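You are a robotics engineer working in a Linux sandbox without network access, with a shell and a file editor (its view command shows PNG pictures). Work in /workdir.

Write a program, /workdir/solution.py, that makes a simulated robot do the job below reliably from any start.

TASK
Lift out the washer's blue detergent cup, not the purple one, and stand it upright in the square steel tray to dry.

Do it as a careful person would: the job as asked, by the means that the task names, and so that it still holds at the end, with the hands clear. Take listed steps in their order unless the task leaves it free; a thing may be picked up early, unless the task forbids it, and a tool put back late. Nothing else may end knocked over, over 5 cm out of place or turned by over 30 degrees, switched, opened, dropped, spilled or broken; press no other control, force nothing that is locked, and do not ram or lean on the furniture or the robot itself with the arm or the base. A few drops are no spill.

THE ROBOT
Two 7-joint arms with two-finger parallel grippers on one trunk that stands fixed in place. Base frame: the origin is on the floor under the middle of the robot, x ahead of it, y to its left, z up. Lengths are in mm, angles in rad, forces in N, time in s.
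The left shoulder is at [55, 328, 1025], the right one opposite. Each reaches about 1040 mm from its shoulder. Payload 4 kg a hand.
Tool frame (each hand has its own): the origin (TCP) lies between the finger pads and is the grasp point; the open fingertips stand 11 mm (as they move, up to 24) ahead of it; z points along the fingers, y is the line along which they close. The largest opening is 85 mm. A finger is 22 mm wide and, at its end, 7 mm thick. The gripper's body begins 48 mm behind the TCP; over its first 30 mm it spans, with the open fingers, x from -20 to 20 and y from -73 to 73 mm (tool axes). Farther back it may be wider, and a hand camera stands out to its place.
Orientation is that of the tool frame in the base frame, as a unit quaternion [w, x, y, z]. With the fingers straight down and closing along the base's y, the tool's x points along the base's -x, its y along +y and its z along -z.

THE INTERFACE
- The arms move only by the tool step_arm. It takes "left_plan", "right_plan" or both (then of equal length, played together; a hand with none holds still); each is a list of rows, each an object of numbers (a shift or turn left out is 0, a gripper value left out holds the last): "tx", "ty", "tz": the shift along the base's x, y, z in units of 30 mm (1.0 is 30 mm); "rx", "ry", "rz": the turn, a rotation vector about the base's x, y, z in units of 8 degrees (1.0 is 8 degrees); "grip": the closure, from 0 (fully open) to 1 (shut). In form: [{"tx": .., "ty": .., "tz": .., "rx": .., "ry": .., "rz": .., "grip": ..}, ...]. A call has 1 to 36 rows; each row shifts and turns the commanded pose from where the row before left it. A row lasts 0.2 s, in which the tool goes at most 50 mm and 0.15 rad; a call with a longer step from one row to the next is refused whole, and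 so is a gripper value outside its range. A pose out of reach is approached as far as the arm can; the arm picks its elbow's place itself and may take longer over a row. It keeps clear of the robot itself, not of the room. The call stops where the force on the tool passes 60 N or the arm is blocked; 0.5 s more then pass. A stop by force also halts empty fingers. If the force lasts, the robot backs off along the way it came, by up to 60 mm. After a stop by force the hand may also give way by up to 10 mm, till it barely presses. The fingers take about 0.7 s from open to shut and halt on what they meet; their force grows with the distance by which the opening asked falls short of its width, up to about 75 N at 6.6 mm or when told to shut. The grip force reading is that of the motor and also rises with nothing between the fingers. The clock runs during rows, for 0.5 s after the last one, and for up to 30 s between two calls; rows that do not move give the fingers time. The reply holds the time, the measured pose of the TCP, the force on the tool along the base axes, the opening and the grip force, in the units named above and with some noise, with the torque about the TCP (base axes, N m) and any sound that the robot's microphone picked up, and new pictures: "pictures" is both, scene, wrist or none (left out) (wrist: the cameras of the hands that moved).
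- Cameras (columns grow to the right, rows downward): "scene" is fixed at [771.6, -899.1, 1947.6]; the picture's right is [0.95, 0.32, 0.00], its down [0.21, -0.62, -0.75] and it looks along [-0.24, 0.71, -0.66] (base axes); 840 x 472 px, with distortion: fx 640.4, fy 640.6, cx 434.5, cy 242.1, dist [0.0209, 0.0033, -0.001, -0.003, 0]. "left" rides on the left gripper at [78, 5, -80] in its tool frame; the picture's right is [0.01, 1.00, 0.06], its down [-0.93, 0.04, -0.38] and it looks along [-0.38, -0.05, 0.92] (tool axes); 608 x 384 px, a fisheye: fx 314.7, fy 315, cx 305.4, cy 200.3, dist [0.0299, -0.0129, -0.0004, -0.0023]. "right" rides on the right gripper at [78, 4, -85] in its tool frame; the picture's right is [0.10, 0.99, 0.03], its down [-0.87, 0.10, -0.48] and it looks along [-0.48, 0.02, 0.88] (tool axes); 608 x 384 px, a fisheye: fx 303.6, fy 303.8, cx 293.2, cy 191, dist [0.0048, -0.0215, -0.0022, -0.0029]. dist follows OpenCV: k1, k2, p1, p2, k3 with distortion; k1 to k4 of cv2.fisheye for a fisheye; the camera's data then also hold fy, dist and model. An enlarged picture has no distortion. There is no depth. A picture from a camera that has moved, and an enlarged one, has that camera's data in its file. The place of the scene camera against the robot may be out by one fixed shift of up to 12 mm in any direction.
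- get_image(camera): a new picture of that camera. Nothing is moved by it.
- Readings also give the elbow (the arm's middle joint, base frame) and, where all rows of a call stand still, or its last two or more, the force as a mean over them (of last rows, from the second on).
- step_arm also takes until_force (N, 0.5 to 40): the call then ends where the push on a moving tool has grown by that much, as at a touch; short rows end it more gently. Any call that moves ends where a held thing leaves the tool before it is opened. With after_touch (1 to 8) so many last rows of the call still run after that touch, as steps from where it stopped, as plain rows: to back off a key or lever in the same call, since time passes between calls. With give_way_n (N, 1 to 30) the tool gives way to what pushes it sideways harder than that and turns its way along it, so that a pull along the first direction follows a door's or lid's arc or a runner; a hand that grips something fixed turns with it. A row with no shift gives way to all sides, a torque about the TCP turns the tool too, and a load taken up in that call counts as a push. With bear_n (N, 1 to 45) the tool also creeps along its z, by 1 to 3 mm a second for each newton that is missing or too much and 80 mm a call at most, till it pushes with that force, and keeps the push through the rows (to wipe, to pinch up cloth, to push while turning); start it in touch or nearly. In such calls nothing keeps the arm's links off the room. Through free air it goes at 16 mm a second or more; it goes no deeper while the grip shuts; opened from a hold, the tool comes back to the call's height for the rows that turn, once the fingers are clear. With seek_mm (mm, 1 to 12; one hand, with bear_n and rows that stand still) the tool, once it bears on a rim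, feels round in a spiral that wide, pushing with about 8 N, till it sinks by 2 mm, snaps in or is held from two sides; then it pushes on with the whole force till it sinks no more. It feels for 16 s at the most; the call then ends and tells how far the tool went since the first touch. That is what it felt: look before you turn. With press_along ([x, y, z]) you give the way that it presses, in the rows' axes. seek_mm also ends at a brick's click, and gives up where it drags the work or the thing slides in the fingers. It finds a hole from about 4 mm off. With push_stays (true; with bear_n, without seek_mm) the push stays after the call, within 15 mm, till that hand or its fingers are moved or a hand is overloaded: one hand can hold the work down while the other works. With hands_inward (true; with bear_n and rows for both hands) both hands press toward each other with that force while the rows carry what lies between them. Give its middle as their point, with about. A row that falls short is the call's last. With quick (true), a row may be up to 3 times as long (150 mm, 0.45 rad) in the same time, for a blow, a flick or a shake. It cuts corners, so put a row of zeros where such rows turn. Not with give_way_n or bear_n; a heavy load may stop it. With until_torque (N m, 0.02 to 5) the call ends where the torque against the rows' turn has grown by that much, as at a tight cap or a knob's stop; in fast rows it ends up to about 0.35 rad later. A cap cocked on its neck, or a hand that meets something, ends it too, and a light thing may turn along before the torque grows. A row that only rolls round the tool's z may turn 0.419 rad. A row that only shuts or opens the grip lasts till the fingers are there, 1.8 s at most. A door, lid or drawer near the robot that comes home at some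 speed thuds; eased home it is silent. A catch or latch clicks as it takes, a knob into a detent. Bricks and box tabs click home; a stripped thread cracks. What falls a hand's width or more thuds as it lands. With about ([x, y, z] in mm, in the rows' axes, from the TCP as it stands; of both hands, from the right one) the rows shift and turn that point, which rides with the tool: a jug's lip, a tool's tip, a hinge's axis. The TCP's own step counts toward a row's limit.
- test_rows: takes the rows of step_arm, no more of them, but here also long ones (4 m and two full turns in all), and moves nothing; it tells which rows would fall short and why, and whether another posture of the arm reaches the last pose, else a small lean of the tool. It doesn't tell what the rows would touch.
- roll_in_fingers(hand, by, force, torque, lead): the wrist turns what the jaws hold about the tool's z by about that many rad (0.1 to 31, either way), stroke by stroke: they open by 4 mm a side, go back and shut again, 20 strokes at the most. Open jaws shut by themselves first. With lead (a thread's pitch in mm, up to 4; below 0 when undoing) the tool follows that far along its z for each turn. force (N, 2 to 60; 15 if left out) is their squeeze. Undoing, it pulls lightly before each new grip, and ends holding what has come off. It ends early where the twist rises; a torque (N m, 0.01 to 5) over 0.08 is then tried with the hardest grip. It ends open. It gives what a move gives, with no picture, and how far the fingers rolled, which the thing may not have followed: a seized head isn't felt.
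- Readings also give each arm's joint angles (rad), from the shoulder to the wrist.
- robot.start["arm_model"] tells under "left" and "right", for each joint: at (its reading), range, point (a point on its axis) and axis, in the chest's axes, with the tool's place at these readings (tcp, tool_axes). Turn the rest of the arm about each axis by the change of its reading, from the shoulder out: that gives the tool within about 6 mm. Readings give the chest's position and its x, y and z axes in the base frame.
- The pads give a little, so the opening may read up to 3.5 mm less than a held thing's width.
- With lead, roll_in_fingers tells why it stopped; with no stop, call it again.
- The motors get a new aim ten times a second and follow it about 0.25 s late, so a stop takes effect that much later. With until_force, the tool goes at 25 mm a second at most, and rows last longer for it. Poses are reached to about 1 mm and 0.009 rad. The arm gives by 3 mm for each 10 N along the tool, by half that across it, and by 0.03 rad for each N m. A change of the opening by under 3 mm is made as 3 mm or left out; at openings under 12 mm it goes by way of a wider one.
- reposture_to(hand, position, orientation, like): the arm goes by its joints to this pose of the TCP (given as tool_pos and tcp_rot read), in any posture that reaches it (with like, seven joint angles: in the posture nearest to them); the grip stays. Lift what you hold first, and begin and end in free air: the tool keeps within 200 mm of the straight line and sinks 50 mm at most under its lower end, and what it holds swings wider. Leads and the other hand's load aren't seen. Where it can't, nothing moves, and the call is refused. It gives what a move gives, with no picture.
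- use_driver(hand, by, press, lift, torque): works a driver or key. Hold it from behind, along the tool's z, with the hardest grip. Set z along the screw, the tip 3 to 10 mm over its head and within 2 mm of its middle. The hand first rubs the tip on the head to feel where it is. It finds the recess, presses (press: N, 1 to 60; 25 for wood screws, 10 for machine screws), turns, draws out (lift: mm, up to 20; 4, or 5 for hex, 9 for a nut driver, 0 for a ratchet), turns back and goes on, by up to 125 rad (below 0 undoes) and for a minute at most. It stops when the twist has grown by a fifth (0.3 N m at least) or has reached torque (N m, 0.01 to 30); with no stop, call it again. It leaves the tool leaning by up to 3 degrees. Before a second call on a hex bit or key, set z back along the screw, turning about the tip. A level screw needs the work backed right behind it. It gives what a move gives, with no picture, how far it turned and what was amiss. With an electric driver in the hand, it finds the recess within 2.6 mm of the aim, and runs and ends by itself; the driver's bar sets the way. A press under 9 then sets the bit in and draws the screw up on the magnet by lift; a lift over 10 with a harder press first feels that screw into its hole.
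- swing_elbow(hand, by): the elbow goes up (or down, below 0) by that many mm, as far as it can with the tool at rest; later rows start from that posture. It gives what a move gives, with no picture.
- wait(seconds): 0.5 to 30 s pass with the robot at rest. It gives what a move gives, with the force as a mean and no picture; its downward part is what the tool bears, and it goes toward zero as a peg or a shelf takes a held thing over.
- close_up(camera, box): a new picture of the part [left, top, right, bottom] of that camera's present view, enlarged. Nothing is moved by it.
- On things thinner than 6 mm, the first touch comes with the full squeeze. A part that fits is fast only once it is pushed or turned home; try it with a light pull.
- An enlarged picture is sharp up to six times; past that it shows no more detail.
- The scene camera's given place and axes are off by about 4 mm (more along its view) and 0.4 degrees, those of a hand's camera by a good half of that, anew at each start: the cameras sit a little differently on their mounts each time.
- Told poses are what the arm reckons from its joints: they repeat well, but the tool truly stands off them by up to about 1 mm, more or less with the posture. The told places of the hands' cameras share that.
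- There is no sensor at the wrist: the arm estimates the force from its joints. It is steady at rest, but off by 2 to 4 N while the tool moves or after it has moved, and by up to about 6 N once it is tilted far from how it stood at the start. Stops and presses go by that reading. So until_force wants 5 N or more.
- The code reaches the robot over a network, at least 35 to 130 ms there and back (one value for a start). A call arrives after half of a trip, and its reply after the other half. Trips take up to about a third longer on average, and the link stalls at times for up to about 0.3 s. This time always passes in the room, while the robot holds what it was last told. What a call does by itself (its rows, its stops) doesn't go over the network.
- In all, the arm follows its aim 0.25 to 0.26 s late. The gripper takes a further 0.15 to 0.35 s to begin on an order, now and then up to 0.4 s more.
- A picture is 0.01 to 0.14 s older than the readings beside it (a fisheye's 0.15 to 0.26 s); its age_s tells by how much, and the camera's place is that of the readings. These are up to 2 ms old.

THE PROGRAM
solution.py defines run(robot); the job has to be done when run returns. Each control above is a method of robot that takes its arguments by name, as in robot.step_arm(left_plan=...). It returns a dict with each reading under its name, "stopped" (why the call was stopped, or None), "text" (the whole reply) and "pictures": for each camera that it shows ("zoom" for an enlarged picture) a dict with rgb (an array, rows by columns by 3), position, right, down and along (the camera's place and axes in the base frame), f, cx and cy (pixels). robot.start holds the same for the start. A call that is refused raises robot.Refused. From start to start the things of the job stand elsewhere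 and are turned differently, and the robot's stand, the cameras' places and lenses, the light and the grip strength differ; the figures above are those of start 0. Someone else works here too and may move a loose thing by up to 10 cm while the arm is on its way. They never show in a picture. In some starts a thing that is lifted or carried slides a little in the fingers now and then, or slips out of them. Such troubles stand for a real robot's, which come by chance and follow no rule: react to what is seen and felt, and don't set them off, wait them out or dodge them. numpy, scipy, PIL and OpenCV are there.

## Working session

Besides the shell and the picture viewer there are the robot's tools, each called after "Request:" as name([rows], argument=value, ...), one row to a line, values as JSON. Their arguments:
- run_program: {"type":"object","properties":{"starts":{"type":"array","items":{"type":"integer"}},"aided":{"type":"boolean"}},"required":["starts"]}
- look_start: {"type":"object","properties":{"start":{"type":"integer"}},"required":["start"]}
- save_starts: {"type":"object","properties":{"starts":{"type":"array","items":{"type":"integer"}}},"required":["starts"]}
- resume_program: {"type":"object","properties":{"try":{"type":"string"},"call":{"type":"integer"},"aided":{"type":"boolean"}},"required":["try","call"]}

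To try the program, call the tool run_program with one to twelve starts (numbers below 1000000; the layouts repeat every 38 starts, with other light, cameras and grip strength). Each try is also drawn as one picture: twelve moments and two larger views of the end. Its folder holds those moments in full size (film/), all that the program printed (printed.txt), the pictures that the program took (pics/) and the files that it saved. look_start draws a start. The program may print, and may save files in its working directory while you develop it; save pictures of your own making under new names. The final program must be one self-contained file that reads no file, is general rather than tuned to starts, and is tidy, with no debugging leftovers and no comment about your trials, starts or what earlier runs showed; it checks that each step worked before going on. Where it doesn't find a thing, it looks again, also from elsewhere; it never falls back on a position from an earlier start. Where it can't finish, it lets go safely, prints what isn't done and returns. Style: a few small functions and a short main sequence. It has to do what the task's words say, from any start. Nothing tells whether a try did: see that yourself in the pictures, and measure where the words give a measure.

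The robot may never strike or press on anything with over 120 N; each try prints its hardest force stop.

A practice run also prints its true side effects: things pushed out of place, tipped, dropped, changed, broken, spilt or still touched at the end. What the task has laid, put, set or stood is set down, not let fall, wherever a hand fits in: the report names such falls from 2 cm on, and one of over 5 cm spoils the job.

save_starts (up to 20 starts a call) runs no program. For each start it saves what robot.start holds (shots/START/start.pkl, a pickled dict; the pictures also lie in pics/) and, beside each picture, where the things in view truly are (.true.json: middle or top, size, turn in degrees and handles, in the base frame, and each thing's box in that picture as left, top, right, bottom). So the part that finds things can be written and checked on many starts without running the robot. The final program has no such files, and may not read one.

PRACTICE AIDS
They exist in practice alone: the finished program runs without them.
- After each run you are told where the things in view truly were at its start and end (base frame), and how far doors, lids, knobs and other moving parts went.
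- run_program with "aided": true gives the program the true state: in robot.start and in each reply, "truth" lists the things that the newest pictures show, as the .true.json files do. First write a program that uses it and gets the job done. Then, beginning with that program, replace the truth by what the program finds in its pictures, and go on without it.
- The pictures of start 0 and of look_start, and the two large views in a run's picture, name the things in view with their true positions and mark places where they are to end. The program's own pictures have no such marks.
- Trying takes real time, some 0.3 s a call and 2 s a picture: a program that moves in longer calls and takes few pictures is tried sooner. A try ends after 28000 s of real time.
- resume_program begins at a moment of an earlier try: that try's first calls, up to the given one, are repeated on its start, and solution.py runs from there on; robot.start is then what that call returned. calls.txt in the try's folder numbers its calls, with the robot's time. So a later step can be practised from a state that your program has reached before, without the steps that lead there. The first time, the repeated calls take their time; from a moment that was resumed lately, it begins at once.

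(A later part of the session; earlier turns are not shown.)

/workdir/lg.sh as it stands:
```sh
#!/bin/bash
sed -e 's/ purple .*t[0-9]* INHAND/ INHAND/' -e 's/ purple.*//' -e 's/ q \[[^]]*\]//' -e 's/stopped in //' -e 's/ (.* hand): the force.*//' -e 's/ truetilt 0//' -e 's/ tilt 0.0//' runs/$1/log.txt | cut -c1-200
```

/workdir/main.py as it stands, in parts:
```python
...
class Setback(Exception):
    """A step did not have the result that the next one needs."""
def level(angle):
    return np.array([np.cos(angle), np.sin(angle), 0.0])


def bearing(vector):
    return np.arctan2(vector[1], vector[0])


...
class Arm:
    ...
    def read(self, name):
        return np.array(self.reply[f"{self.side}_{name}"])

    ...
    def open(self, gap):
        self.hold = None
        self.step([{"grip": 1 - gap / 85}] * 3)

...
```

```bash
cd /workdir && for s in 2021 2045 2028; do echo == $s; ./lg.sh 022_start$s | grep -E "INH |feel/stand|open/stand" | sed -e 's/ tray.*INHAND/ INHAND/' -e 's/ t [0-9.]* / /' | tail -n 13; done; grep -h "feel/stand" runs/022*/log.txt | sed -e 's/.*INH/INH/'
```

```text
== 2021
23 open/pick_up [ 766.9   89.  1276.8] h47 p36 gap 4.0 F [ 1.8 -1.   1.2]  INH [-20.3 -39.5  25.6] t0
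24 move/get_clear [ 767.9   89.2 1332.3] h47 p28 gap 4.0 F [ 2.3 -1.1 -0.5]  INH [-20.9 -38.1  25.9] t8
25 move/get_clear [ 766.7   89.4 1372. ] h47 p23 gap 4.0 F [ 2.8 -1.2 -1.1]  INH [-20.8 -39.1  26.1] t13
26 move/get_clear [ 766.9   87.9 1473.5] h47 p8 gap 4.0 F [ 3.5 -1.3 -1.6]  INH [-21.8 -38.4  25.9] t28
27 move/look [ 625.6  -83.6 1472.7] h15 p24 gap 2.8 F [ 2.4  0.4 -0.1]  INH [-23.9 -38.3  26.5] t16
29 move/stand_in_tray [ 784.6 -183.3 1475.2] h7 p23 gap 2.8 F [ 1.6 -0.2 -0.2]  INH [-23.9 -38.5  26.7] t17
30 move/stand_in_tray [ 785.4 -184.1 1445.8] h7 p26 gap 2.8 F [ 2.5 -0.2  0.5]  INH [-23.5 -38.8  26.5] t14
32 open/stand_in_tray [ 785.3 -183.4 1399.4] h7 p32 gap 16.0 F [ 2.7 -0.2  0.4]  
== 2045
23 open/pick_up [ 700.8  192.3 1267.4] h52 p37 gap 4.0 F [-1.5  0.4  1. ]  INH [-20.9 -38.2  26.7] t2
24 move/get_clear [ 701.6  193.2 1321.1] h52 p30 gap 4.0 F [-2.7 -1.  -3.9]  INH [-21.3 -38.7  27.1] t7
25 move/get_clear [ 701.   191.3 1361.7] h52 p25 gap 4.0 F [-2.8 -2.8 -3.5]  INH [-20.8 -38.7  27.2] t12
26 move/get_clear [ 700.6  193.2 1463.6] h52 p10 gap 4.0 F [-3.  -1.9 -3.8]  INH [-21.3 -38.7  26.9] t27
27 move/look [ 641.2 -220.7 1461.6] h1 p24 gap 4.0 F [-1.2  0.1 -3.6]  INH [-21.4 -38.4  26.9] t13
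29 move/stand_in_tray [ 779.7 -347.9 1462.7] h-6 p26 gap 4.0 F [-1.5 -1.  -3.3]  INH [-21.4 -38.4  26.5] t11
30 move/stand_in_tray [ 778.2 -348.3 1437.3] h-6 p30 gap 4.0 F [-0.8 -1.5 -3.9]  INH [-21.4 -38.9  27.3] t8
32 open/stand_in_tray [ 778.3 -348.2 1382. ] h-6 p35 gap 16.1 F [ 0.2 -1.2 -2.9]  
== 2028
21 open/pick_up [ 835.7   53.5 1277.6] h39 p29 gap 3.5 F [2.4 1.1 1.6]  INH [-26.2 -38.9  25.3] t1
22 move/get_clear [ 836.6   53.8 1330.4] h40 p22 gap 3.5 F [1.2 1.1 0.1]  INH [-27.6 -38.3  25. ] t8
23 move/get_clear [ 835.1   52.8 1373.7] h39 p17 gap 3.5 F [ 2.3  0.6 -1.8]  INH [-27.1 -37.9  25.3] t13
24 move/get_clear [ 822.9   49.4 1469.6] h39 p5 gap 3.5 F [ 1.7  0.  -0.6]  INH [-27.4 -38.5  24.9] t25
25 move/look [ 715.9 -240.4 1470. ] h-0 p24 gap 3.5 F [ 3.3  2.6 -0.9]  INH [-27.9 -38.6  25.4] t7
27 move/stand_in_tray [ 845.2 -381.4 1469.4] h-8 p17 gap 3.5 F [ 0.7  1.9 -2.5]  INH [-27.3 -38.2  25.4] t13
28 move/stand_in_tray [ 844.1 -381.7 1449.8] h-8 p20 gap 3.5 F [ 1.2  1.3 -0.9]  INH [-27.6 -38.2  25.6] t10
30 open/stand_in_tray [ 844.6 -380.4 1393.6] h-8 p27 gap 16.0 F [ 1.2  1.5 -1.4]  
```

Request:
run_program(starts=[2015,2016,2020,2022,2023,2024,2026,2030,2036,2038,2042,2051], aided=true)

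```text
start 2015: the program ran to its end; ended at 77 s after 40 calls; force stops 0; side effects: none; picture: runs/023_start2015/film.png
truly, at the start (base frame, mm): detergent cup middle [783.0, 163.0, 1248.0], turned -135.0 degrees; steel tray middle [853.0, -188.0, 1345.0], turned 24.0 degrees; dryer water drawer middle [418.0, -450.0, 1248.0], slid to 0.0 (shut 0.0, open 215.0); dryer door middle [214.0, -565.0, 899.0], turned to 0.0 degrees (shut 0.0, open 105.0); washer dispenser drawer middle [768.0, 182.0, 1248.0], slid to 210.2 (shut 0.0, open 215.0)
truly, at the end (base frame, mm): detergent cup middle [852.0, -187.0, 1360.0], turned -178.0 degrees; steel tray middle [853.0, -188.0, 1345.0], turned 24.0 degrees; washer program dial middle [547.0, -234.0, 1264.0], turned to 0.0 degrees (shut 0.0, open 280.0); washer start button middle [650.0, -143.0, 1235.0], slid to -0.0 (shut 0.0, open 2.0); washer signal button middle [690.0, -103.0, 1235.0], slid to -0.0 (shut 0.0, open 2.0); washer spin speed button middle [721.0, -73.0, 1235.0], slid to -0.0 (shut 0.0, open 2.0); washer temperature button middle [752.0, -43.0, 1235.0], slid to -0.0 (shut 0.0, open 2.0); washer dispenser drawer middle [767.0, 184.0, 1248.0], slid to 212.7 (shut 0.0, open 215.0)
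truly, parts that move: dryer water drawer slides from 0 (shut) to 215 (open) mm: 0 at the start, 0 to 0 on the way, 0 at the end; dryer door turns from 0 (shut) to 105 (open) degrees: 0 at the start, 0 to 0 on the way, 0 at the end; washer dispenser drawer slides from 0 (shut) to 215 (open) mm: 210.2 at the start, 210.2 to 212.7 on the way, 212.7 at the end; washer power button slides from 0 (shut) to 2 (open) mm: -0 at the start, -0 to -0 on the way, -0 at the end; washer temperature button slides from 0 (shut) to 2 (open) mm: -0 at the start, -0 to -0 on the way, -0 at the end; washer door turns from 0 (shut) to 105 (open) degrees: 0 at the start, 0 to 0 on the way, 0 at the end; washer start button slides from 0 (shut) to 2 (open) mm: -0 at the start, -0 to -0 on the way, -0 at the end; washer program dial turns from 0 (shut) to 280 (open) degrees: 0 at the start, 0 to 0 on the way, 0 at the end
=strad p27 +0.6 | =strad p27 +6.2* | =stand p27 +16.4* | The blue cup stands upright in the tray.

start 2016: the program ran to its end; ended at 77 s after 42 calls; force stops 0; side effects: none; picture: runs/023_start2016/film.png
truly, at the start (base frame, mm): detergent cup middle [757.0, 189.0, 1240.0], turned -128.0 degrees; steel tray middle [772.0, -372.0, 1338.0], turned 154.0 degrees; dryer water drawer middle [459.0, -467.0, 1241.0], slid to 0.0 (shut 0.0, open 215.0); dryer door middle [272.0, -608.0, 891.0], turned to 0.0 degrees (shut 0.0, open 105.0); washer dispenser drawer middle [728.0, 202.0, 1241.0], slid to 201.1 (shut 0.0, open 215.0)
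truly, at the end (base frame, mm): detergent cup middle [768.0, -372.0, 1352.0], turned 177.0 degrees; steel tray middle [772.0, -372.0, 1338.0], turned 154.0 degrees; washer program dial middle [558.0, -235.0, 1256.0], turned to 0.0 degrees (shut 0.0, open 280.0); washer dispenser drawer middle [728.0, 202.0, 1241.0], slid to 201.1 (shut 0.0, open 215.0); washer signal button middle [682.0, -86.0, 1227.0], slid to -0.0 (shut 0.0, open 2.0); washer spin speed button middle [709.0, -52.0, 1227.0], slid to -0.0 (shut 0.0, open 2.0)
truly, parts that move: dryer water drawer slides from 0 (shut) to 215 (open) mm: 0 at the start, 0 to 0 on the way, 0 at the end; dryer door turns from 0 (shut) to 105 (open) degrees: 0 at the start, 0 to 0 on the way, 0 at the end; washer dispenser drawer slides from 0 (shut) to 215 (open) mm: 201.1 at the start, 201.1 to 201.1 on the way, 201.1 at the end; washer start button slides from 0 (shut) to 2 (open) mm: -0 at the start, -0 to -0 on the way, -0 at the end; washer power button slides from 0 (shut) to 2 (open) mm: -0 at the start, -0 to -0 on the way, -0 at the end; washer temperature button slides from 0 (shut) to 2 (open) mm: -0 at the start, -0 to -0 on the way, -0 at the end; washer program dial turns from 0 (shut) to 280 (open) degrees: 0 at the start, 0 to 0 on the way, 0 at the end; washer signal button slides from 0 (shut) to 2 (open) mm: -0 at the start, -0 to -0 on the way, -0 at the end
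=strad p27 +0.9 | =strad p27 +6.5* | =stand p27 +18.0* | The blue cup stands upright in the tray.

start 2020: the program ran to its end; ended at 80 s after 41 calls; force stops 0; side effects: none; picture: runs/023_start2020/film.png
truly, at the start (base frame, mm): detergent cup middle [713.0, 121.0, 1238.0], turned -135.0 degrees; steel tray middle [870.0, -396.0, 1335.0], turned -54.0 degrees; washer door middle [631.0, -118.0, 889.0], turned to 0.0 degrees (shut 0.0, open 105.0); washer dispenser drawer middle [692.0, 142.0, 1238.0], slid to 195.1 (shut 0.0, open 215.0)
truly, at the end (base frame, mm): detergent cup middle [861.0, -404.0, 1350.0], turned 165.0 degrees; steel tray middle [870.0, -396.0, 1335.0], turned -54.0 degrees; washer dispenser drawer middle [692.0, 143.0, 1238.0], slid to 195.2 (shut 0.0, open 215.0)
truly, parts that move: washer door turns from 0 (shut) to 105 (open) degrees: 0 at the start, 0 to 0 on the way, 0 at the end; washer dispenser drawer slides from 0 (shut) to 215 (open) mm: 195.1 at the start, 195.1 to 195.2 on the way, 195.2 at the end; washer power button slides from 0 (shut) to 2 (open) mm: -0 at the start, -0 to -0 on the way, -0 at the end; washer temperature button slides from 0 (shut) to 2 (open) mm: -0 at the start, -0 to -0 on the way, -0 at the end
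=strad p28 -0.7 | =strad p28 +8.5* | =stand p28 +30.2* | The blue cup stands upright in the tray.

start 2022: the program ran to its end; ended at 75 s after 42 calls; force stops 0; side effects: none; picture: runs/023_start2022/film.png
truly, at the start (base frame, mm): detergent cup middle [734.0, 184.0, 1244.0], turned -134.0 degrees; steel tray middle [789.0, -277.0, 1342.0], turned -20.0 degrees; dryer water drawer middle [379.0, -433.0, 1244.0], slid to 0.0 (shut 0.0, open 215.0); washer dispenser drawer middle [712.0, 205.0, 1244.0], slid to 199.0 (shut 0.0, open 215.0); dryer door middle [179.0, -555.0, 895.0], turned to 0.0 degrees (shut 0.0, open 105.0); washer door middle [661.0, -59.0, 895.0], turned to 0.0 degrees (shut 0.0, open 105.0)
truly, at the end (base frame, mm): detergent cup middle [788.0, -280.0, 1356.0], turned 179.0 degrees; steel tray middle [788.0, -277.0, 1342.0], turned -20.0 degrees; washer program dial middle [500.0, -212.0, 1260.0], turned to 0.0 degrees (shut 0.0, open 280.0); washer dispenser drawer middle [712.0, 205.0, 1244.0], slid to 199.0 (shut 0.0, open 215.0)
truly, parts that move: dryer water drawer slides from 0 (shut) to 215 (open) mm: 0 at the start, 0 to 0 on the way, 0 at the end; washer dispenser drawer slides from 0 (shut) to 215 (open) mm: 199 at the start, 199 to 199 on the way, 199 at the end; dryer door turns from 0 (shut) to 105 (open) degrees: 0 at the start, 0 to 0 on the way, 0 at the end; washer door turns from 0 (shut) to 105 (open) degrees: 0 at the start, 0 to 0 on the way, 0 at the end; washer power button slides from 0 (shut) to 2 (open) mm: -0 at the start, -0 to -0 on the way, -0 at the end; washer temperature button slides from 0 (shut) to 2 (open) mm: -0 at the start, -0 to -0 on the way, -0 at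 the end; washer program dial turns from 0 (shut) to 280 (open) degrees: 0 at the start, 0 to 0 on the way, 0 at the end
=strad p33 -1.1 | =strad p33 +1.7 | =stand p33 +16.5* | The blue cup stands upright in the tray.

start 2023: the program ran to its end; ended at 79 s after 41 calls; force stops 0; side effects: none; picture: runs/023_start2023/film.png
truly, at the start (base frame, mm): detergent cup middle [748.0, 175.0, 1251.0], turned -129.0 degrees; steel tray middle [712.0, -277.0, 1348.0], turned 130.0 degrees; dryer water drawer middle [446.0, -469.0, 1251.0], slid to 0.0 (shut 0.0, open 215.0); dryer power button middle [324.0, -527.0, 1238.0], slid to -0.0 (shut 0.0, open 2.0); washer program dial middle [547.0, -238.0, 1267.0], turned to 0.0 degrees (shut 0.0, open 280.0); washer start button middle [637.0, -134.0, 1238.0], slid to -0.0 (shut 0.0, open 2.0); dryer door middle [258.0, -608.0, 902.0], turned to 0.0 degrees (shut 0.0, open 105.0); washer dispenser drawer middle [725.0, 194.0, 1251.0], slid to 195.6 (shut 0.0, open 215.0); washer signal button middle [672.0, -89.0, 1238.0], slid to -0.0 (shut 0.0, open 2.0); washer spin speed button middle [699.0, -56.0, 1238.0], slid to -0.0 (shut 0.0, open 2.0)
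truly, at the end (base frame, mm): detergent cup middle [713.0, -278.0, 1363.0], turned -177.0 degrees; steel tray middle [712.0, -277.0, 1348.0], turned 130.0 degrees; washer program dial middle [547.0, -238.0, 1267.0], turned to 0.0 degrees (shut 0.0, open 280.0); dryer water drawer middle [446.0, -469.0, 1251.0], slid to 0.0 (shut 0.0, open 215.0); washer start button middle [637.0, -134.0, 1238.0], slid to -0.0 (shut 0.0, open 2.0); washer signal button middle [672.0, -89.0, 1238.0], slid to -0.0 (shut 0.0, open 2.0); dryer power button middle [324.0, -527.0, 1238.0], slid to -0.0 (shut 0.0, open 2.0); washer spin speed button middle [699.0, -56.0, 1238.0], slid to -0.0 (shut 0.0, open 2.0); washer dispenser drawer middle [725.0, 194.0, 1251.0], slid to 195.6 (shut 0.0, open 215.0); washer temperature button middle [726.0, -22.0, 1238.0], slid to -0.0 (shut 0.0, open 2.0)
truly, parts that move: dryer water drawer slides from 0 (shut) to 215 (open) mm: 0 at the start, 0 to 0 on the way, 0 at the end; dryer power button slides from 0 (shut) to 2 (open) mm: -0 at the start, -0 to -0 on the way, -0 at the end; washer program dial turns from 0 (shut) to 280 (open) degrees: 0 at the start, 0 to 0 on the way, 0 at the end; washer start button slides from 0 (shut) to 2 (open) mm: -0 at the start, -0 to -0 on the way, -0 at the end; dryer door turns from 0 (shut) to 105 (open) degrees: 0 at the start, 0 to 0 on the way, 0 at the end; washer dispenser drawer slides from 0 (shut) to 215 (open) mm: 195.6 at the start, 195.6 to 195.6 on the way, 195.6 at the end; washer signal button slides from 0 (shut) to 2 (open) mm: -0 at the start, -0 to -0 on the way, -0 at the end; washer spin speed button slides from 0 (shut) to 2 (open) mm: -0 at the start, -0 to -0 on the way, -0 at the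 end
=strad p29 +1.7 | =strad p29 +9.1* | =stand p29 +31.0* | The blue cup stands upright in the tray.

start 2024: the program ran to its end; ended at 82 s after 42 calls; force stops 0; side effects: none; picture: runs/023_start2024/film.png
truly, at the start (base frame, mm): detergent cup middle [813.0, 186.0, 1238.0], turned -136.0 degrees; steel tray middle [876.0, -356.0, 1335.0], turned -23.0 degrees; dryer water drawer middle [446.0, -411.0, 1238.0], slid to 0.0 (shut 0.0, open 215.0); washer program dial middle [578.0, -196.0, 1254.0], turned to 0.0 degrees (shut 0.0, open 280.0); dryer door middle [241.0, -523.0, 889.0], turned to 0.0 degrees (shut 0.0, open 105.0)
truly, at the end (base frame, mm): detergent cup middle [877.0, -355.0, 1350.0], turned 172.0 degrees; steel tray middle [875.0, -355.0, 1335.0], turned -23.0 degrees; dryer water drawer middle [446.0, -411.0, 1238.0], slid to 0.0 (shut 0.0, open 215.0); washer program dial middle [578.0, -196.0, 1254.0], turned to 0.0 degrees (shut 0.0, open 280.0); washer start button middle [681.0, -106.0, 1225.0], slid to -0.0 (shut 0.0, open 2.0)
truly, parts that move: dryer water drawer slides from 0 (shut) to 215 (open) mm: 0 at the start, 0 to 0 on the way, 0 at the end; washer program dial turns from 0 (shut) to 280 (open) degrees: 0 at the start, 0 to 0 on the way, 0 at the end; dryer door turns from 0 (shut) to 105 (open) degrees: 0 at the start, 0 to 0 on the way, 0 at the end; washer dispenser drawer slides from 0 (shut) to 215 (open) mm: 209.3 at the start, 209.3 to 209.3 on the way, 209.3 at the end; washer temperature button slides from 0 (shut) to 2 (open) mm: -0 at the start, -0 to -0 on the way, -0 at the end; washer power button slides from 0 (shut) to 2 (open) mm: -0 at the start, -0 to -0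 on the way, -0 at the end; washer door turns from 0 (shut) to 105 (open) degrees: 0 at the start, 0 to 0 on the way, 0 at the end; washer start button slides from 0 (shut) to 2 (open) mm: -0 at the start, -0 to -0 on the way, -0 at the end
=strad p22 -1.5 | =strad p22 +6.6* | =stand p22 +16.3* | The blue cup stands upright in the tray.

start 2026: the program ran to its end; ended at 77 s after 42 calls; force stops 0; side effects: none; picture: runs/023_start2026/film.png
truly, at the start (base frame, mm): detergent cup middle [753.0, 214.0, 1232.0], turned -129.0 degrees; steel tray middle [872.0, -33.0, 1330.0], turned 134.0 degrees; washer program dial middle [543.0, -212.0, 1248.0], turned to 0.0 degrees (shut 0.0, open 280.0); dryer water drawer middle [440.0, -442.0, 1233.0], slid to 0.0 (shut 0.0, open 215.0); washer dispenser drawer middle [721.0, 222.0, 1233.0], slid to 200.9 (shut 0.0, open 215.0); dryer door middle [251.0, -580.0, 883.0], turned to 0.0 degrees (shut 0.0, open 105.0)
truly, at the end (base frame, mm): detergent cup middle [857.0, -37.0, 1344.0], turned -166.0 degrees; steel tray middle [872.0, -33.0, 1330.0], turned 134.0 degrees; washer program dial middle [543.0, -212.0, 1248.0], turned to 0.0 degrees (shut 0.0, open 280.0); washer start button middle [634.0, -109.0, 1219.0], slid to -0.0 (shut 0.0, open 2.0); washer signal button middle [670.0, -65.0, 1219.0], slid to -0.0 (shut 0.0, open 2.0); dryer water drawer middle [440.0, -442.0, 1233.0], slid to 0.0 (shut 0.0, open 215.0); washer spin speed button middle [697.0, -31.0, 1219.0], slid to -0.0 (shut 0.0, open 2.0); washer dispenser drawer middle [721.0, 222.0, 1233.0], slid to 201.0 (shut 0.0, open 215.0); washer temperature button middle [724.0, 2.0, 1219.0], slid to -0.0 (shut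 0.0, open 2.0); washer power button middle [755.0, 38.0, 1219.0], slid to -0.0 (shut 0.0, open 2.0)
truly, parts that move: washer program dial turns from 0 (shut) to 280 (open) degrees: 0 at the start, 0 to 0 on the way, 0 at the end; dryer water drawer slides from 0 (shut) to 215 (open) mm: 0 at the start, 0 to 0 on the way, 0 at the end; washer dispenser drawer slides from 0 (shut) to 215 (open) mm: 200.9 at the start, 200.9 to 201 on the way, 201 at the end; dryer door turns from 0 (shut) to 105 (open) degrees: 0 at the start, 0 to 0 on the way, 0 at the end; washer power button slides from 0 (shut) to 2 (open) mm: -0 at the start, -0 to -0 on the way, -0 at the end; washer start button slides from 0 (shut) to 2 (open) mm: -0 at the start, -0 to -0 on the way, -0 at the end; washer signal button slides from 0 (shut) to 2 (open) mm: -0 at the start, -0 to -0 on the way, -0 at the end; washer spin speed button slides from 0 (shut) to 2 (open) mm: -0 at the start, -0 to -0 on the way, -0 at the end
=strad p23 -0.6 | =strad p23 +5.5* | =stand p23 +18.3* | The blue cup stands upright in the tray.

start 2030: the program ran to its end; ended at 83 s after 41 calls; force stops 0; side effects: none; picture: runs/023_start2030/film.png
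truly, at the start (base frame, mm): detergent cup middle [796.0, 86.0, 1247.0], turned -146.0 degrees; steel tray middle [930.0, -358.0, 1345.0], turned -104.0 degrees; dryer door middle [184.0, -613.0, 898.0], turned to 0.0 degrees (shut 0.0, open 105.0); washer door middle [707.0, -161.0, 898.0], turned to 0.0 degrees (shut 0.0, open 105.0)
truly, at the end (base frame, mm): detergent cup middle [913.0, -362.0, 1359.0], turned 162.0 degrees; steel tray middle [930.0, -358.0, 1345.0], turned -104.0 degrees; washer program dial middle [533.0, -299.0, 1263.0], turned to 0.0 degrees (shut 0.0, open 280.0); washer start button middle [640.0, -213.0, 1234.0], slid to -0.0 (shut 0.0, open 2.0); washer temperature button middle [747.0, -119.0, 1234.0], slid to -0.0 (shut 0.0, open 2.0)
truly, parts that move: dryer door turns from 0 (shut) to 105 (open) degrees: 0 at the start, 0 to 0 on the way, 0 at the end; washer door turns from 0 (shut) to 105 (open) degrees: 0 at the start, 0 to 0 on the way, 0 at the end; washer dispenser drawer slides from 0 (shut) to 215 (open) mm: 209.2 at the start, 209.2 to 209.7 on the way, 209.7 at the end; washer power button slides from 0 (shut) to 2 (open) mm: -0 at the start, -0 to -0 on the way, -0 at the end; washer temperature button slides from 0 (shut) to 2 (open) mm: -0 at the start, -0 to -0 on the way, -0 at the end; washer spin speed button slides from 0 (shut) to 2 (open) mm: -0 at the start, -0 to -0 on the way, -0 at the end; washer program dial turns from 0 (shut) to 280 (open) degrees: 0 at the start, 0 to 0 on the way, 0 at the end; washer start button slides from 0 (shut) to 2 (open) mm: -0 at the start, -0 to -0 on the way, -0 at the end
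=strad p18 +0.3 | =strad p18 +7.8* | =stand p18 +18.7* | The blue cup stands upright in the tray.

start 2036: the program ran to its end; ended at 75 s after 41 calls; force stops 0; side effects: none; picture: runs/023_start2036/film.png
truly, at the start (base frame, mm): detergent cup middle [475.0, 286.0, 1249.0], turned -89.0 degrees; steel tray middle [779.0, -117.0, 1346.0], turned 11.0 degrees; washer dispenser drawer middle [445.0, 285.0, 1249.0], slid to 206.6 (shut 0.0, open 215.0); softener cup middle [577.0, 288.0, 1249.0], turned -89.0 degrees; dryer door middle [614.0, -629.0, 900.0], turned to 0.0 degrees (shut 0.0, open 105.0)
truly, at the end (base frame, mm): detergent cup middle [775.0, -119.0, 1361.0], turned -170.0 degrees; steel tray middle [778.0, -117.0, 1346.0], turned 11.0 degrees; washer dispenser drawer middle [445.0, 285.0, 1249.0], slid to 206.6 (shut 0.0, open 215.0); softener cup middle [578.0, 288.0, 1249.0], turned -88.0 degrees; washer program dial middle [598.0, -160.0, 1265.0], turned to 0.0 degrees (shut 0.0, open 280.0); washer start button middle [600.0, -23.0, 1236.0], slid to -0.0 (shut 0.0, open 2.0); washer power button middle [596.0, 167.0, 1236.0], slid to -0.0 (shut 0.0, open 2.0); dryer water drawer middle [669.0, -401.0, 1249.0], slid to 0.0 (shut 0.0, open 215.0); washer signal button middle [598.0, 34.0, 1236.0], slid to -0.0 (shut 0.0, open 2.0); washer spin speed button middle [597.0, 77.0, 1236.0], slid to -0.0 (shut 0.0, open 2.0); washer temperature button middle [596.0, 120.0, 1236.0], slid to -0.0 (shut 0.0, open 2.0); dryer power button middle [613.0, -524.0, 1236.0], slid to -0.0 (shut 0.0, open 2.0)
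truly, parts that move: washer dispenser drawer slides from 0 (shut) to 215 (open) mm: 206.6 at the start, 206.6 to 206.6 on the way, 206.6 at the end; dryer door turns from 0 (shut) to 105 (open) degrees: 0 at the start, 0 to 0 on the way, 0 at the end; washer program dial turns from 0 (shut) to 280 (open) degrees: 0 at the start, 0 to 0 on the way, 0 at the end; washer start button slides from 0 (shut) to 2 (open) mm: -0 at the start, -0 to -0 on the way, -0 at the end; washer signal button slides from 0 (shut) to 2 (open) mm: -0 at the start, -0 to -0 on the way, -0 at the end; washer spin speed button slides from 0 (shut) to 2 (open) mm: -0 at the start, -0 to -0 on the way, -0 at the end; exhaust fan switch turns from -25 (shut) to 25 (open) degrees: -25 at the start, -25 to -25 on the way, -25 at the end; dryer water drawer slides from 0 (shut) to 215 (open) mm: 0 at the start, 0 to 0 on the way, 0 at the end
=strad p36 -0.2 | =strad p36 +8.4* | =stand p36 +25.2* | The blue cup stands upright in the tray.

start 2038: the program ran to its end; ended at 80 s after 42 calls; force stops 0; side effects: none; picture: runs/023_start2038/film.png
truly, at the start (base frame, mm): detergent cup middle [579.0, -8.0, 1247.0], turned -92.0 degrees; steel tray middle [846.0, -70.0, 1344.0], turned 103.0 degrees; light switch middle [621.0, 543.0, 1191.0], turned to 25.0 degrees (shut -25.0, open 25.0); plant room door knob middle [403.0, 584.0, 875.0], turned to -0.0 degrees (shut 0.0, open 55.0); exhaust fan switch middle [667.0, 541.0, 1183.0], turned to -25.0 degrees (shut -25.0, open 25.0); washer dispenser drawer middle [549.0, -7.0, 1247.0], slid to 205.3 (shut 0.0, open 215.0); washer door middle [694.0, -239.0, 898.0], turned to 0.0 degrees (shut 0.0, open 105.0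); plant room door middle [72.0, 594.0, 1038.0], turned to 0.0 degrees (shut 0.0, open 95.0)
truly, at the end (base frame, mm): detergent cup middle [832.0, -74.0, 1359.0], turned -169.0 degrees; steel tray middle [846.0, -70.0, 1344.0], turned 103.0 degrees; washer dispenser drawer middle [549.0, -7.0, 1247.0], slid to 205.4 (shut 0.0, open 215.0); washer temperature button middle [690.0, -180.0, 1234.0], slid to -0.0 (shut 0.0, open 2.0); washer spin speed button middle [688.0, -223.0, 1234.0], slid to -0.0 (shut 0.0, open 2.0); light switch middle [621.0, 543.0, 1191.0], turned to 25.0 degrees (shut -25.0, open 25.0); washer power button middle [692.0, -133.0, 1234.0], slid to -0.0 (shut 0.0, open 2.0); washer signal button middle [687.0, -266.0, 1234.0], slid to -0.0 (shut 0.0, open 2.0); plant room door knob middle [403.0, 584.0, 875.0], turned to -0.0 degrees (shut 0.0, open 55.0); softener cup middle [681.0, -11.0, 1247.0], turned -92.0 degrees; exhaust fan switch middle [667.0, 541.0, 1183.0], turned to -25.0 degrees (shut -25.0, open 25.0); washer program dial middle [676.0, -460.0, 1263.0], turned to 0.0 degrees (shut 0.0, open 280.0); plant room door middle [72.0, 594.0, 1038.0], turned to 0.0 degrees (shut 0.0, open 95.0)
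truly, parts that move: light switch turns from -25 (shut) to 25 (open) degrees: 25 at the start, 25 to 25 on the way, 25 at the end; plant room door knob turns from 0 (shut) to 55 (open) degrees: -0 at the start, -0 to -0 on the way, -0 at the end; exhaust fan switch turns from -25 (shut) to 25 (open) degrees: -25 at the start, -25 to -25 on the way, -25 at the end; washer dispenser drawer slides from 0 (shut) to 215 (open) mm: 205.3 at the start, 205.3 to 205.4 on the way, 205.4 at the end; washer door turns from 0 (shut) to 105 (open) degrees: 0 at the start, 0 to 0 on the way, 0 at the end; plant room door turns from 0 (shut) to 95 (open) degrees: 0 at the start, 0 to 0 on the way, 0 at the end; washer signal button slides from 0 (shut) to 2 (open) mm: -0 at the start, -0 to -0 on the way, -0 at the end; washer start button slides from 0 (shut) to 2 (open) mm: -0 at the start, -0 to -0 on the way, -0 at the end
=strad p26 +0.6 | =strad p26 +7.4* | =stand p26 +13.1* | The blue cup stands upright in the tray.

start 2042: the program ran to its end; ended at 87 s after 42 calls; force stops 0; side effects: none; picture: runs/023_start2042/film.png
truly, at the start (base frame, mm): detergent cup middle [432.0, 703.0, 1234.0], turned -85.0 degrees; steel tray middle [855.0, 533.0, 1331.0], turned 30.0 degrees; washer program dial middle [571.0, 246.0, 1250.0], turned to 0.0 degrees (shut 0.0, open 280.0); dryer program dial middle [604.0, -445.0, 1250.0], turned to 0.0 degrees (shut 0.0, open 280.0); washer door middle [572.0, 468.0, 885.0], turned to 0.0 degrees (shut 0.0, open 105.0); dryer door middle [598.0, -222.0, 885.0], turned to 0.0 degrees (shut 0.0, open 105.0); washer dispenser drawer middle [405.0, 688.0, 1234.0], slid to 209.6 (shut 0.0, open 215.0);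 softener cup middle [537.0, 694.0, 1234.0], turned -87.0 degrees; dryer water drawer middle [648.0, 6.0, 1234.0], slid to 0.0 (shut 0.0, open 215.0)
truly, at the end (base frame, mm): detergent cup middle [830.0, 541.0, 1346.0], turned -165.0 degrees; steel tray middle [853.0, 533.0, 1331.0], turned 30.0 degrees; dryer program dial middle [604.0, -445.0, 1250.0], turned to 0.0 degrees (shut 0.0, open 280.0); washer program dial middle [571.0, 246.0, 1250.0], turned to 0.0 degrees (shut 0.0, open 280.0); dryer door middle [598.0, -222.0, 885.0], turned to 0.0 degrees (shut 0.0, open 105.0); softener cup middle [533.0, 693.0, 1234.0], turned -88.0 degrees; washer dispenser drawer middle [405.0, 688.0, 1234.0], slid to 210.5 (shut 0.0, open 215.0)
truly, parts that move: washer program dial turns from 0 (shut) to 280 (open) degrees: 0 at the start, 0 to 0 on the way, 0 at the end; dryer program dial turns from 0 (shut) to 280 (open) degrees: 0 at the start, 0 to 0 on the way, 0 at the end; washer door turns from 0 (shut) to 105 (open) degrees: 0 at the start, 0 to 0 on the way, 0 at the end; dryer door turns from 0 (shut) to 105 (open) degrees: 0 at the start, 0 to 0 on the way, 0 at the end; washer dispenser drawer slides from 0 (shut) to 215 (open) mm: 209.6 at the start, 209.6 to 210.5 on the way, 210.5 at the end; dryer water drawer slides from 0 (shut) to 215 (open) mm: 0 at the start, 0 to 0 on the way, 0 at the end; washer power button slides from 0 (shut) to 2 (open) mm: -0 at the start, -0 to -0 on the way, -0 at the end
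=strad p30 -0.6 | =strad p30 +4.9* | =stand p30 +15.4* | The blue cup stands upright in the tray.

start 2051: the program ran to its end; ended at 71 s after 39 calls; force stops 0; side effects: none; picture: runs/023_start2051/film.png
truly, at the start (base frame, mm): detergent cup middle [759.0, 245.0, 1251.0], turned -129.0 degrees; steel tray middle [900.0, -134.0, 1348.0], turned 84.0 degrees; washer program dial middle [557.0, -167.0, 1267.0], turned to 0.0 degrees (shut 0.0, open 280.0); dryer door middle [267.0, -537.0, 902.0], turned to 0.0 degrees (shut 0.0, open 105.0); washer dispenser drawer middle [736.0, 264.0, 1251.0], slid to 195.0 (shut 0.0, open 215.0)
truly, at the end (base frame, mm): detergent cup middle [887.0, -134.0, 1363.0], turned -175.0 degrees; steel tray middle [900.0, -134.0, 1348.0], turned 84.0 degrees; washer program dial middle [557.0, -167.0, 1267.0], turned to 0.0 degrees (shut 0.0, open 280.0); washer start button middle [647.0, -64.0, 1238.0], slid to -0.0 (shut 0.0, open 2.0); washer signal button middle [682.0, -19.0, 1238.0], slid to -0.0 (shut 0.0, open 2.0); washer dispenser drawer middle [736.0, 264.0, 1251.0], slid to 195.0 (shut 0.0, open 215.0); washer spin speed button middle [709.0, 14.0, 1238.0], slid to -0.0 (shut 0.0, open 2.0); washer temperature button middle [736.0, 48.0, 1238.0], slid to -0.0 (shut 0.0, open 2.0)
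truly, parts that move: washer program dial turns from 0 (shut) to 280 (open) degrees: 0 at the start, 0 to 0 on the way, 0 at the end; dryer door turns from 0 (shut) to 105 (open) degrees: 0 at the start, 0 to 0 on the way, 0 at the end; washer dispenser drawer slides from 0 (shut) to 215 (open) mm: 195 at the start, 195 to 195 on the way, 195 at the end; washer temperature button slides from 0 (shut) to 2 (open) mm: -0 at the start, -0 to -0 on the way, -0 at the end; washer power button slides from 0 (shut) to 2 (open) mm: -0 at the start, -0 to -0 on the way, -0 at the end; washer door turns from 0 (shut) to 105 (open) degrees: 0 at the start, 0 to 0 on the way, 0 at the end; washer start button slides from 0 (shut) to 2 (open) mm: -0 at the start, -0 to -0 on the way, -0 at the end; washer signal button slides from 0 (shut) to 2 (open) mm: -0 at the start, -0 to -0 on the way, -0 at the end
=strad p21 +0.4 | =strad p21 +3.3 | =stand p21 +20.4* | The blue cup stands upright in the tray.
```

```bash
cd /workdir && cat > summ.py <<'E'
import re,sys,glob,numpy as np
np.set_printoptions(precision=0,suppress=True,linewidth=200)
vec=lambda s:np.array(s.split(),float)
for f in sorted(sum([glob.glob(f'runs/{a}*/log.txt') for a in sys.argv[1:]],[])):
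    L=open(f).read().split('\n'); groups=[]
    for l in L:
        if ' PIC ' in l: groups.append([])
        m=re.match(r'\s+fit (\w+) (\d) .*score (\S+)(?: err \[([^]]*)\])?',l)
        if m and m[1]!='softe': groups[-1].append((float(m[3]),m[1][0]+m[2],vec(m[4]) if m[4] else np.zeros(3)))
    out=f[5:-8].replace('_start','/')
    for g in groups:
        if g:
            s,n,e=max(g,key=lambda x:x[0]); out+=' %s %02d(%d,%d,%d)'%(n,s*100,*np.round(e))
    inh=[vec(x) for x in re.findall(r'INH \[([^]]*)\]','\n'.join(L))]
    gaps=re.findall(r'gap (\S+) .*INH ','\n'.join(L))
    if inh: out+=' slid %.0f gap %s>%s'%(np.linalg.norm(inh[-1]-inh[0]),gaps[0],gaps[-1])
    print(out)
E
python3 summ.py 020 022 023
```

```text
020/0 s1 38(-6,-3,4) s1 68(-4,-3,-2) d1 62(-4,0,-1) d2 63(-5,0,2) s1 55(-4,-1,-1) d1 61(-7,-1,2) s1 66(-3,-1,0) slid 2 gap 5.1>3.2
020/17 s1 66(-4,2,-3) s1 64(-2,4,-3) d1 60(-2,2,-5) d2 59(-3,1,-1) s1 52(-2,1,-1) d1 66(-2,1,-4) s1 63(-2,2,-1) slid 1 gap 5.2>4.8
020/23 s1 55(2,-1,-1) s1 65(2,-1,-3) d1 62(2,2,1) d2 60(2,1,0) s1 52(2,1,-1) d1 67(0,2,1) s1 71(2,-1,-1) slid 0 gap 3.9>3.9
020/3 s1 71(1,1,1) d1 68(1,0,2) d2 65(0,1,2) s1 57(2,1,0) d1 69(-1,1,2) s1 76(1,1,1) slid 3 gap 4.3>3.2
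020/34 s1 41(-1,-1,-2) s1 55(1,-1,-2) d1 56(1,0,-2) d2 62(0,0,-1) s1 40(2,-1,-1) d1 63(-1,1,1) s1 63(1,0,-1) slid 1 gap 4.5>4.5
020/35 s1 56(-1,0,-1) s1 63(-1,0,-2) d1 61(0,0,0) d2 63(-1,0,0) s1 50(0,-2,-3) d1 62(-3,0,1) s1 65(0,1,-2) slid 1 gap 4.9>4.3
020/49 s1 41(-1,1,-4) s1 68(-3,2,2) d1 64(-2,1,2) d2 68(-3,1,3) s1 55(-3,0,0) d1 67(-4,1,2) s1 65(-3,1,1) slid 2 gap 5.1>4.5
020/87 s1 45(3,0,-1) s1 70(2,-1,2) d1 63(2,0,1) d2 67(2,-1,1) s1 60(2,0,0) d1 66(-1,1,3) s1 67(2,0,2) slid 3 gap 4.2>2.7
022/2021 s1 51(3,2,-4) s1 52(2,1,-4) d1 56(4,1,-3) d2 60(3,1,-4) s1 46(3,0,-6) d1 68(1,2,-2) s1 60(2,2,-3) slid 3 gap 4.0>3.2
022/2028 s1 67(4,1,-2) d1 68(2,0,-3) d2 69(2,0,-2) s1 45(7,-2,-3) d1 64(1,1,-3) s1 71(4,0,-3) slid 1 gap 3.5>3.5
022/2045 s1 68(4,4,1) s1 77(4,1,-3) d1 57(4,1,-3) d2 59(3,2,-1) s1 56(4,0,-3) d1 62(2,-1,-2) s1 74(5,1,-4) slid 1 gap 4.0>4.0
023/2015 s1 60(-1,1,-1) d1 61(-1,0,0) d2 64(-2,0,0) s1 50(0,1,0) d1 66(-4,3,4) s1 67(-2,2,2) slid 1 gap 4.4>4.0
023/2016 s1 60(1,1,-4) s1 74(1,-2,-3) d1 63(1,0,1) d2 56(1,0,-1) s1 60(0,1,-3) d1 63(-3,1,-2) s1 75(2,2,-2) slid 1 gap 4.0>4.0
023/2020 s1 52(2,0,-2) s1 64(0,0,-3) d1 57(-1,1,-1) d2 61(-1,1,-1) s1 57(1,-1,0) d1 64(-5,1,2) s1 73(1,0,-1) slid 6 gap 4.4>2.8
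023/2022 s1 72(-3,-1,-1) s1 74(-4,-2,-3) d1 60(-3,0,5) d2 60(-4,0,6) s1 56(-3,-2,-1) d1 57(-6,1,4) s1 72(-3,0,4) slid 1 gap 5.1>5.1
023/2023 s1 39(20,-6,-24) s1 59(0,1,0) d1 68(1,1,0) d2 67(1,1,-1) s1 52(0,1,-1) d1 68(-2,1,3) s1 67(0,1,2) slid 7 gap 4.4>2.7
023/2024 s1 67(0,3,1) s1 75(0,0,0) d1 66(0,2,0) d2 67(0,1,0) s1 59(1,1,-3) d1 65(-2,1,2) s1 70(2,1,-5) slid 1 gap 4.5>4.5
023/2026 s1 46(-6,2,4) s1 50(-3,2,0) d1 64(-3,2,0) d2 65(-3,1,1) s1 47(-2,0,-4) d1 62(-5,2,4) s1 54(-4,3,5) slid 1 gap 4.9>4.9
023/2030 s1 54(0,1,-3) s1 70(0,0,0) d1 56(1,0,-1) d2 57(0,0,-2) s1 55(0,-2,-4) d1 65(-3,-2,1) s1 74(1,0,-4) slid 0 gap 3.6>3.6
023/2036 s1 54(-2,-1,5) s1 71(-2,0,2) d1 51(-2,0,-3) d2 56(-3,0,-1) s1 63(-2,0,1) d1 69(-4,-1,2) s1 70(-1,1,0) slid 2 gap 4.7>2.7
023/2038 s1 52(1,2,0) s1 67(0,-1,3) d1 63(-2,1,3) d2 56(-1,0,0) s1 59(0,-2,3) d1 65(-3,0,5) s1 74(1,0,0) slid 1 gap 4.4>4.4
023/2042 s1 64(-2,-1,1) s1 73(-2,-1,1) d1 60(-1,1,0) d2 65(-2,0,0) s1 49(-2,-3,0) d1 66(-4,-1,3) s1 72(-2,0,1) slid 1 gap 5.1>5.1
023/2051 s1 70(0,1,4) d1 61(1,0,-2) d2 59(-2,0,2) s1 55(-1,-2,-3) d1 62(-2,-1,-4) s1 76(0,0,-1) slid 2 gap 4.7>4.7
```

```bash
cd /workdir && cat > hack.py <<'E'

# ---- practice: wrong beliefs, to rehearse the rarer paths ----
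_sit = stand_in_tray; _pp = plan_placing; _n = [0]
def stand_in_tray(arm, scene):
    global plan_placing
    y = scene.tray.centre[1]
    mode = 'back' if abs(y + 188) < 8 else 'late' if abs(y + 372) < 8 or abs(y + 484) < 8 else 'early'
    _n[0] += 1
    if mode == 'back': raise Setback('practice')
    if _n[0] == 1:
        a = {277: 4.7, 311: 0, 139: 3.9, 372: 1.57, 484: 3.14}
        a = a[min(a, key=lambda k: abs(k + y))]
        d = 100 * level(a + bearing(scene.tray.centre - arm.shoulder))
        print('practice', mode, a)
        if mode == 'early':
            scene.tray = scene.tray._replace(centre=scene.tray.centre + d)
        else:
            def plan_placing(arm, scene, p):
                global plan_placing
                plan_placing = _pp
                scene.tray = scene.tray._replace(centre=scene.tray.centre + d)
                return _pp(arm, scene, p)
    _sit(arm, scene)
E
cat main.py dbg.py hack.py > solution.py; python3 -c "import solution"
```

```text
(no output)
```

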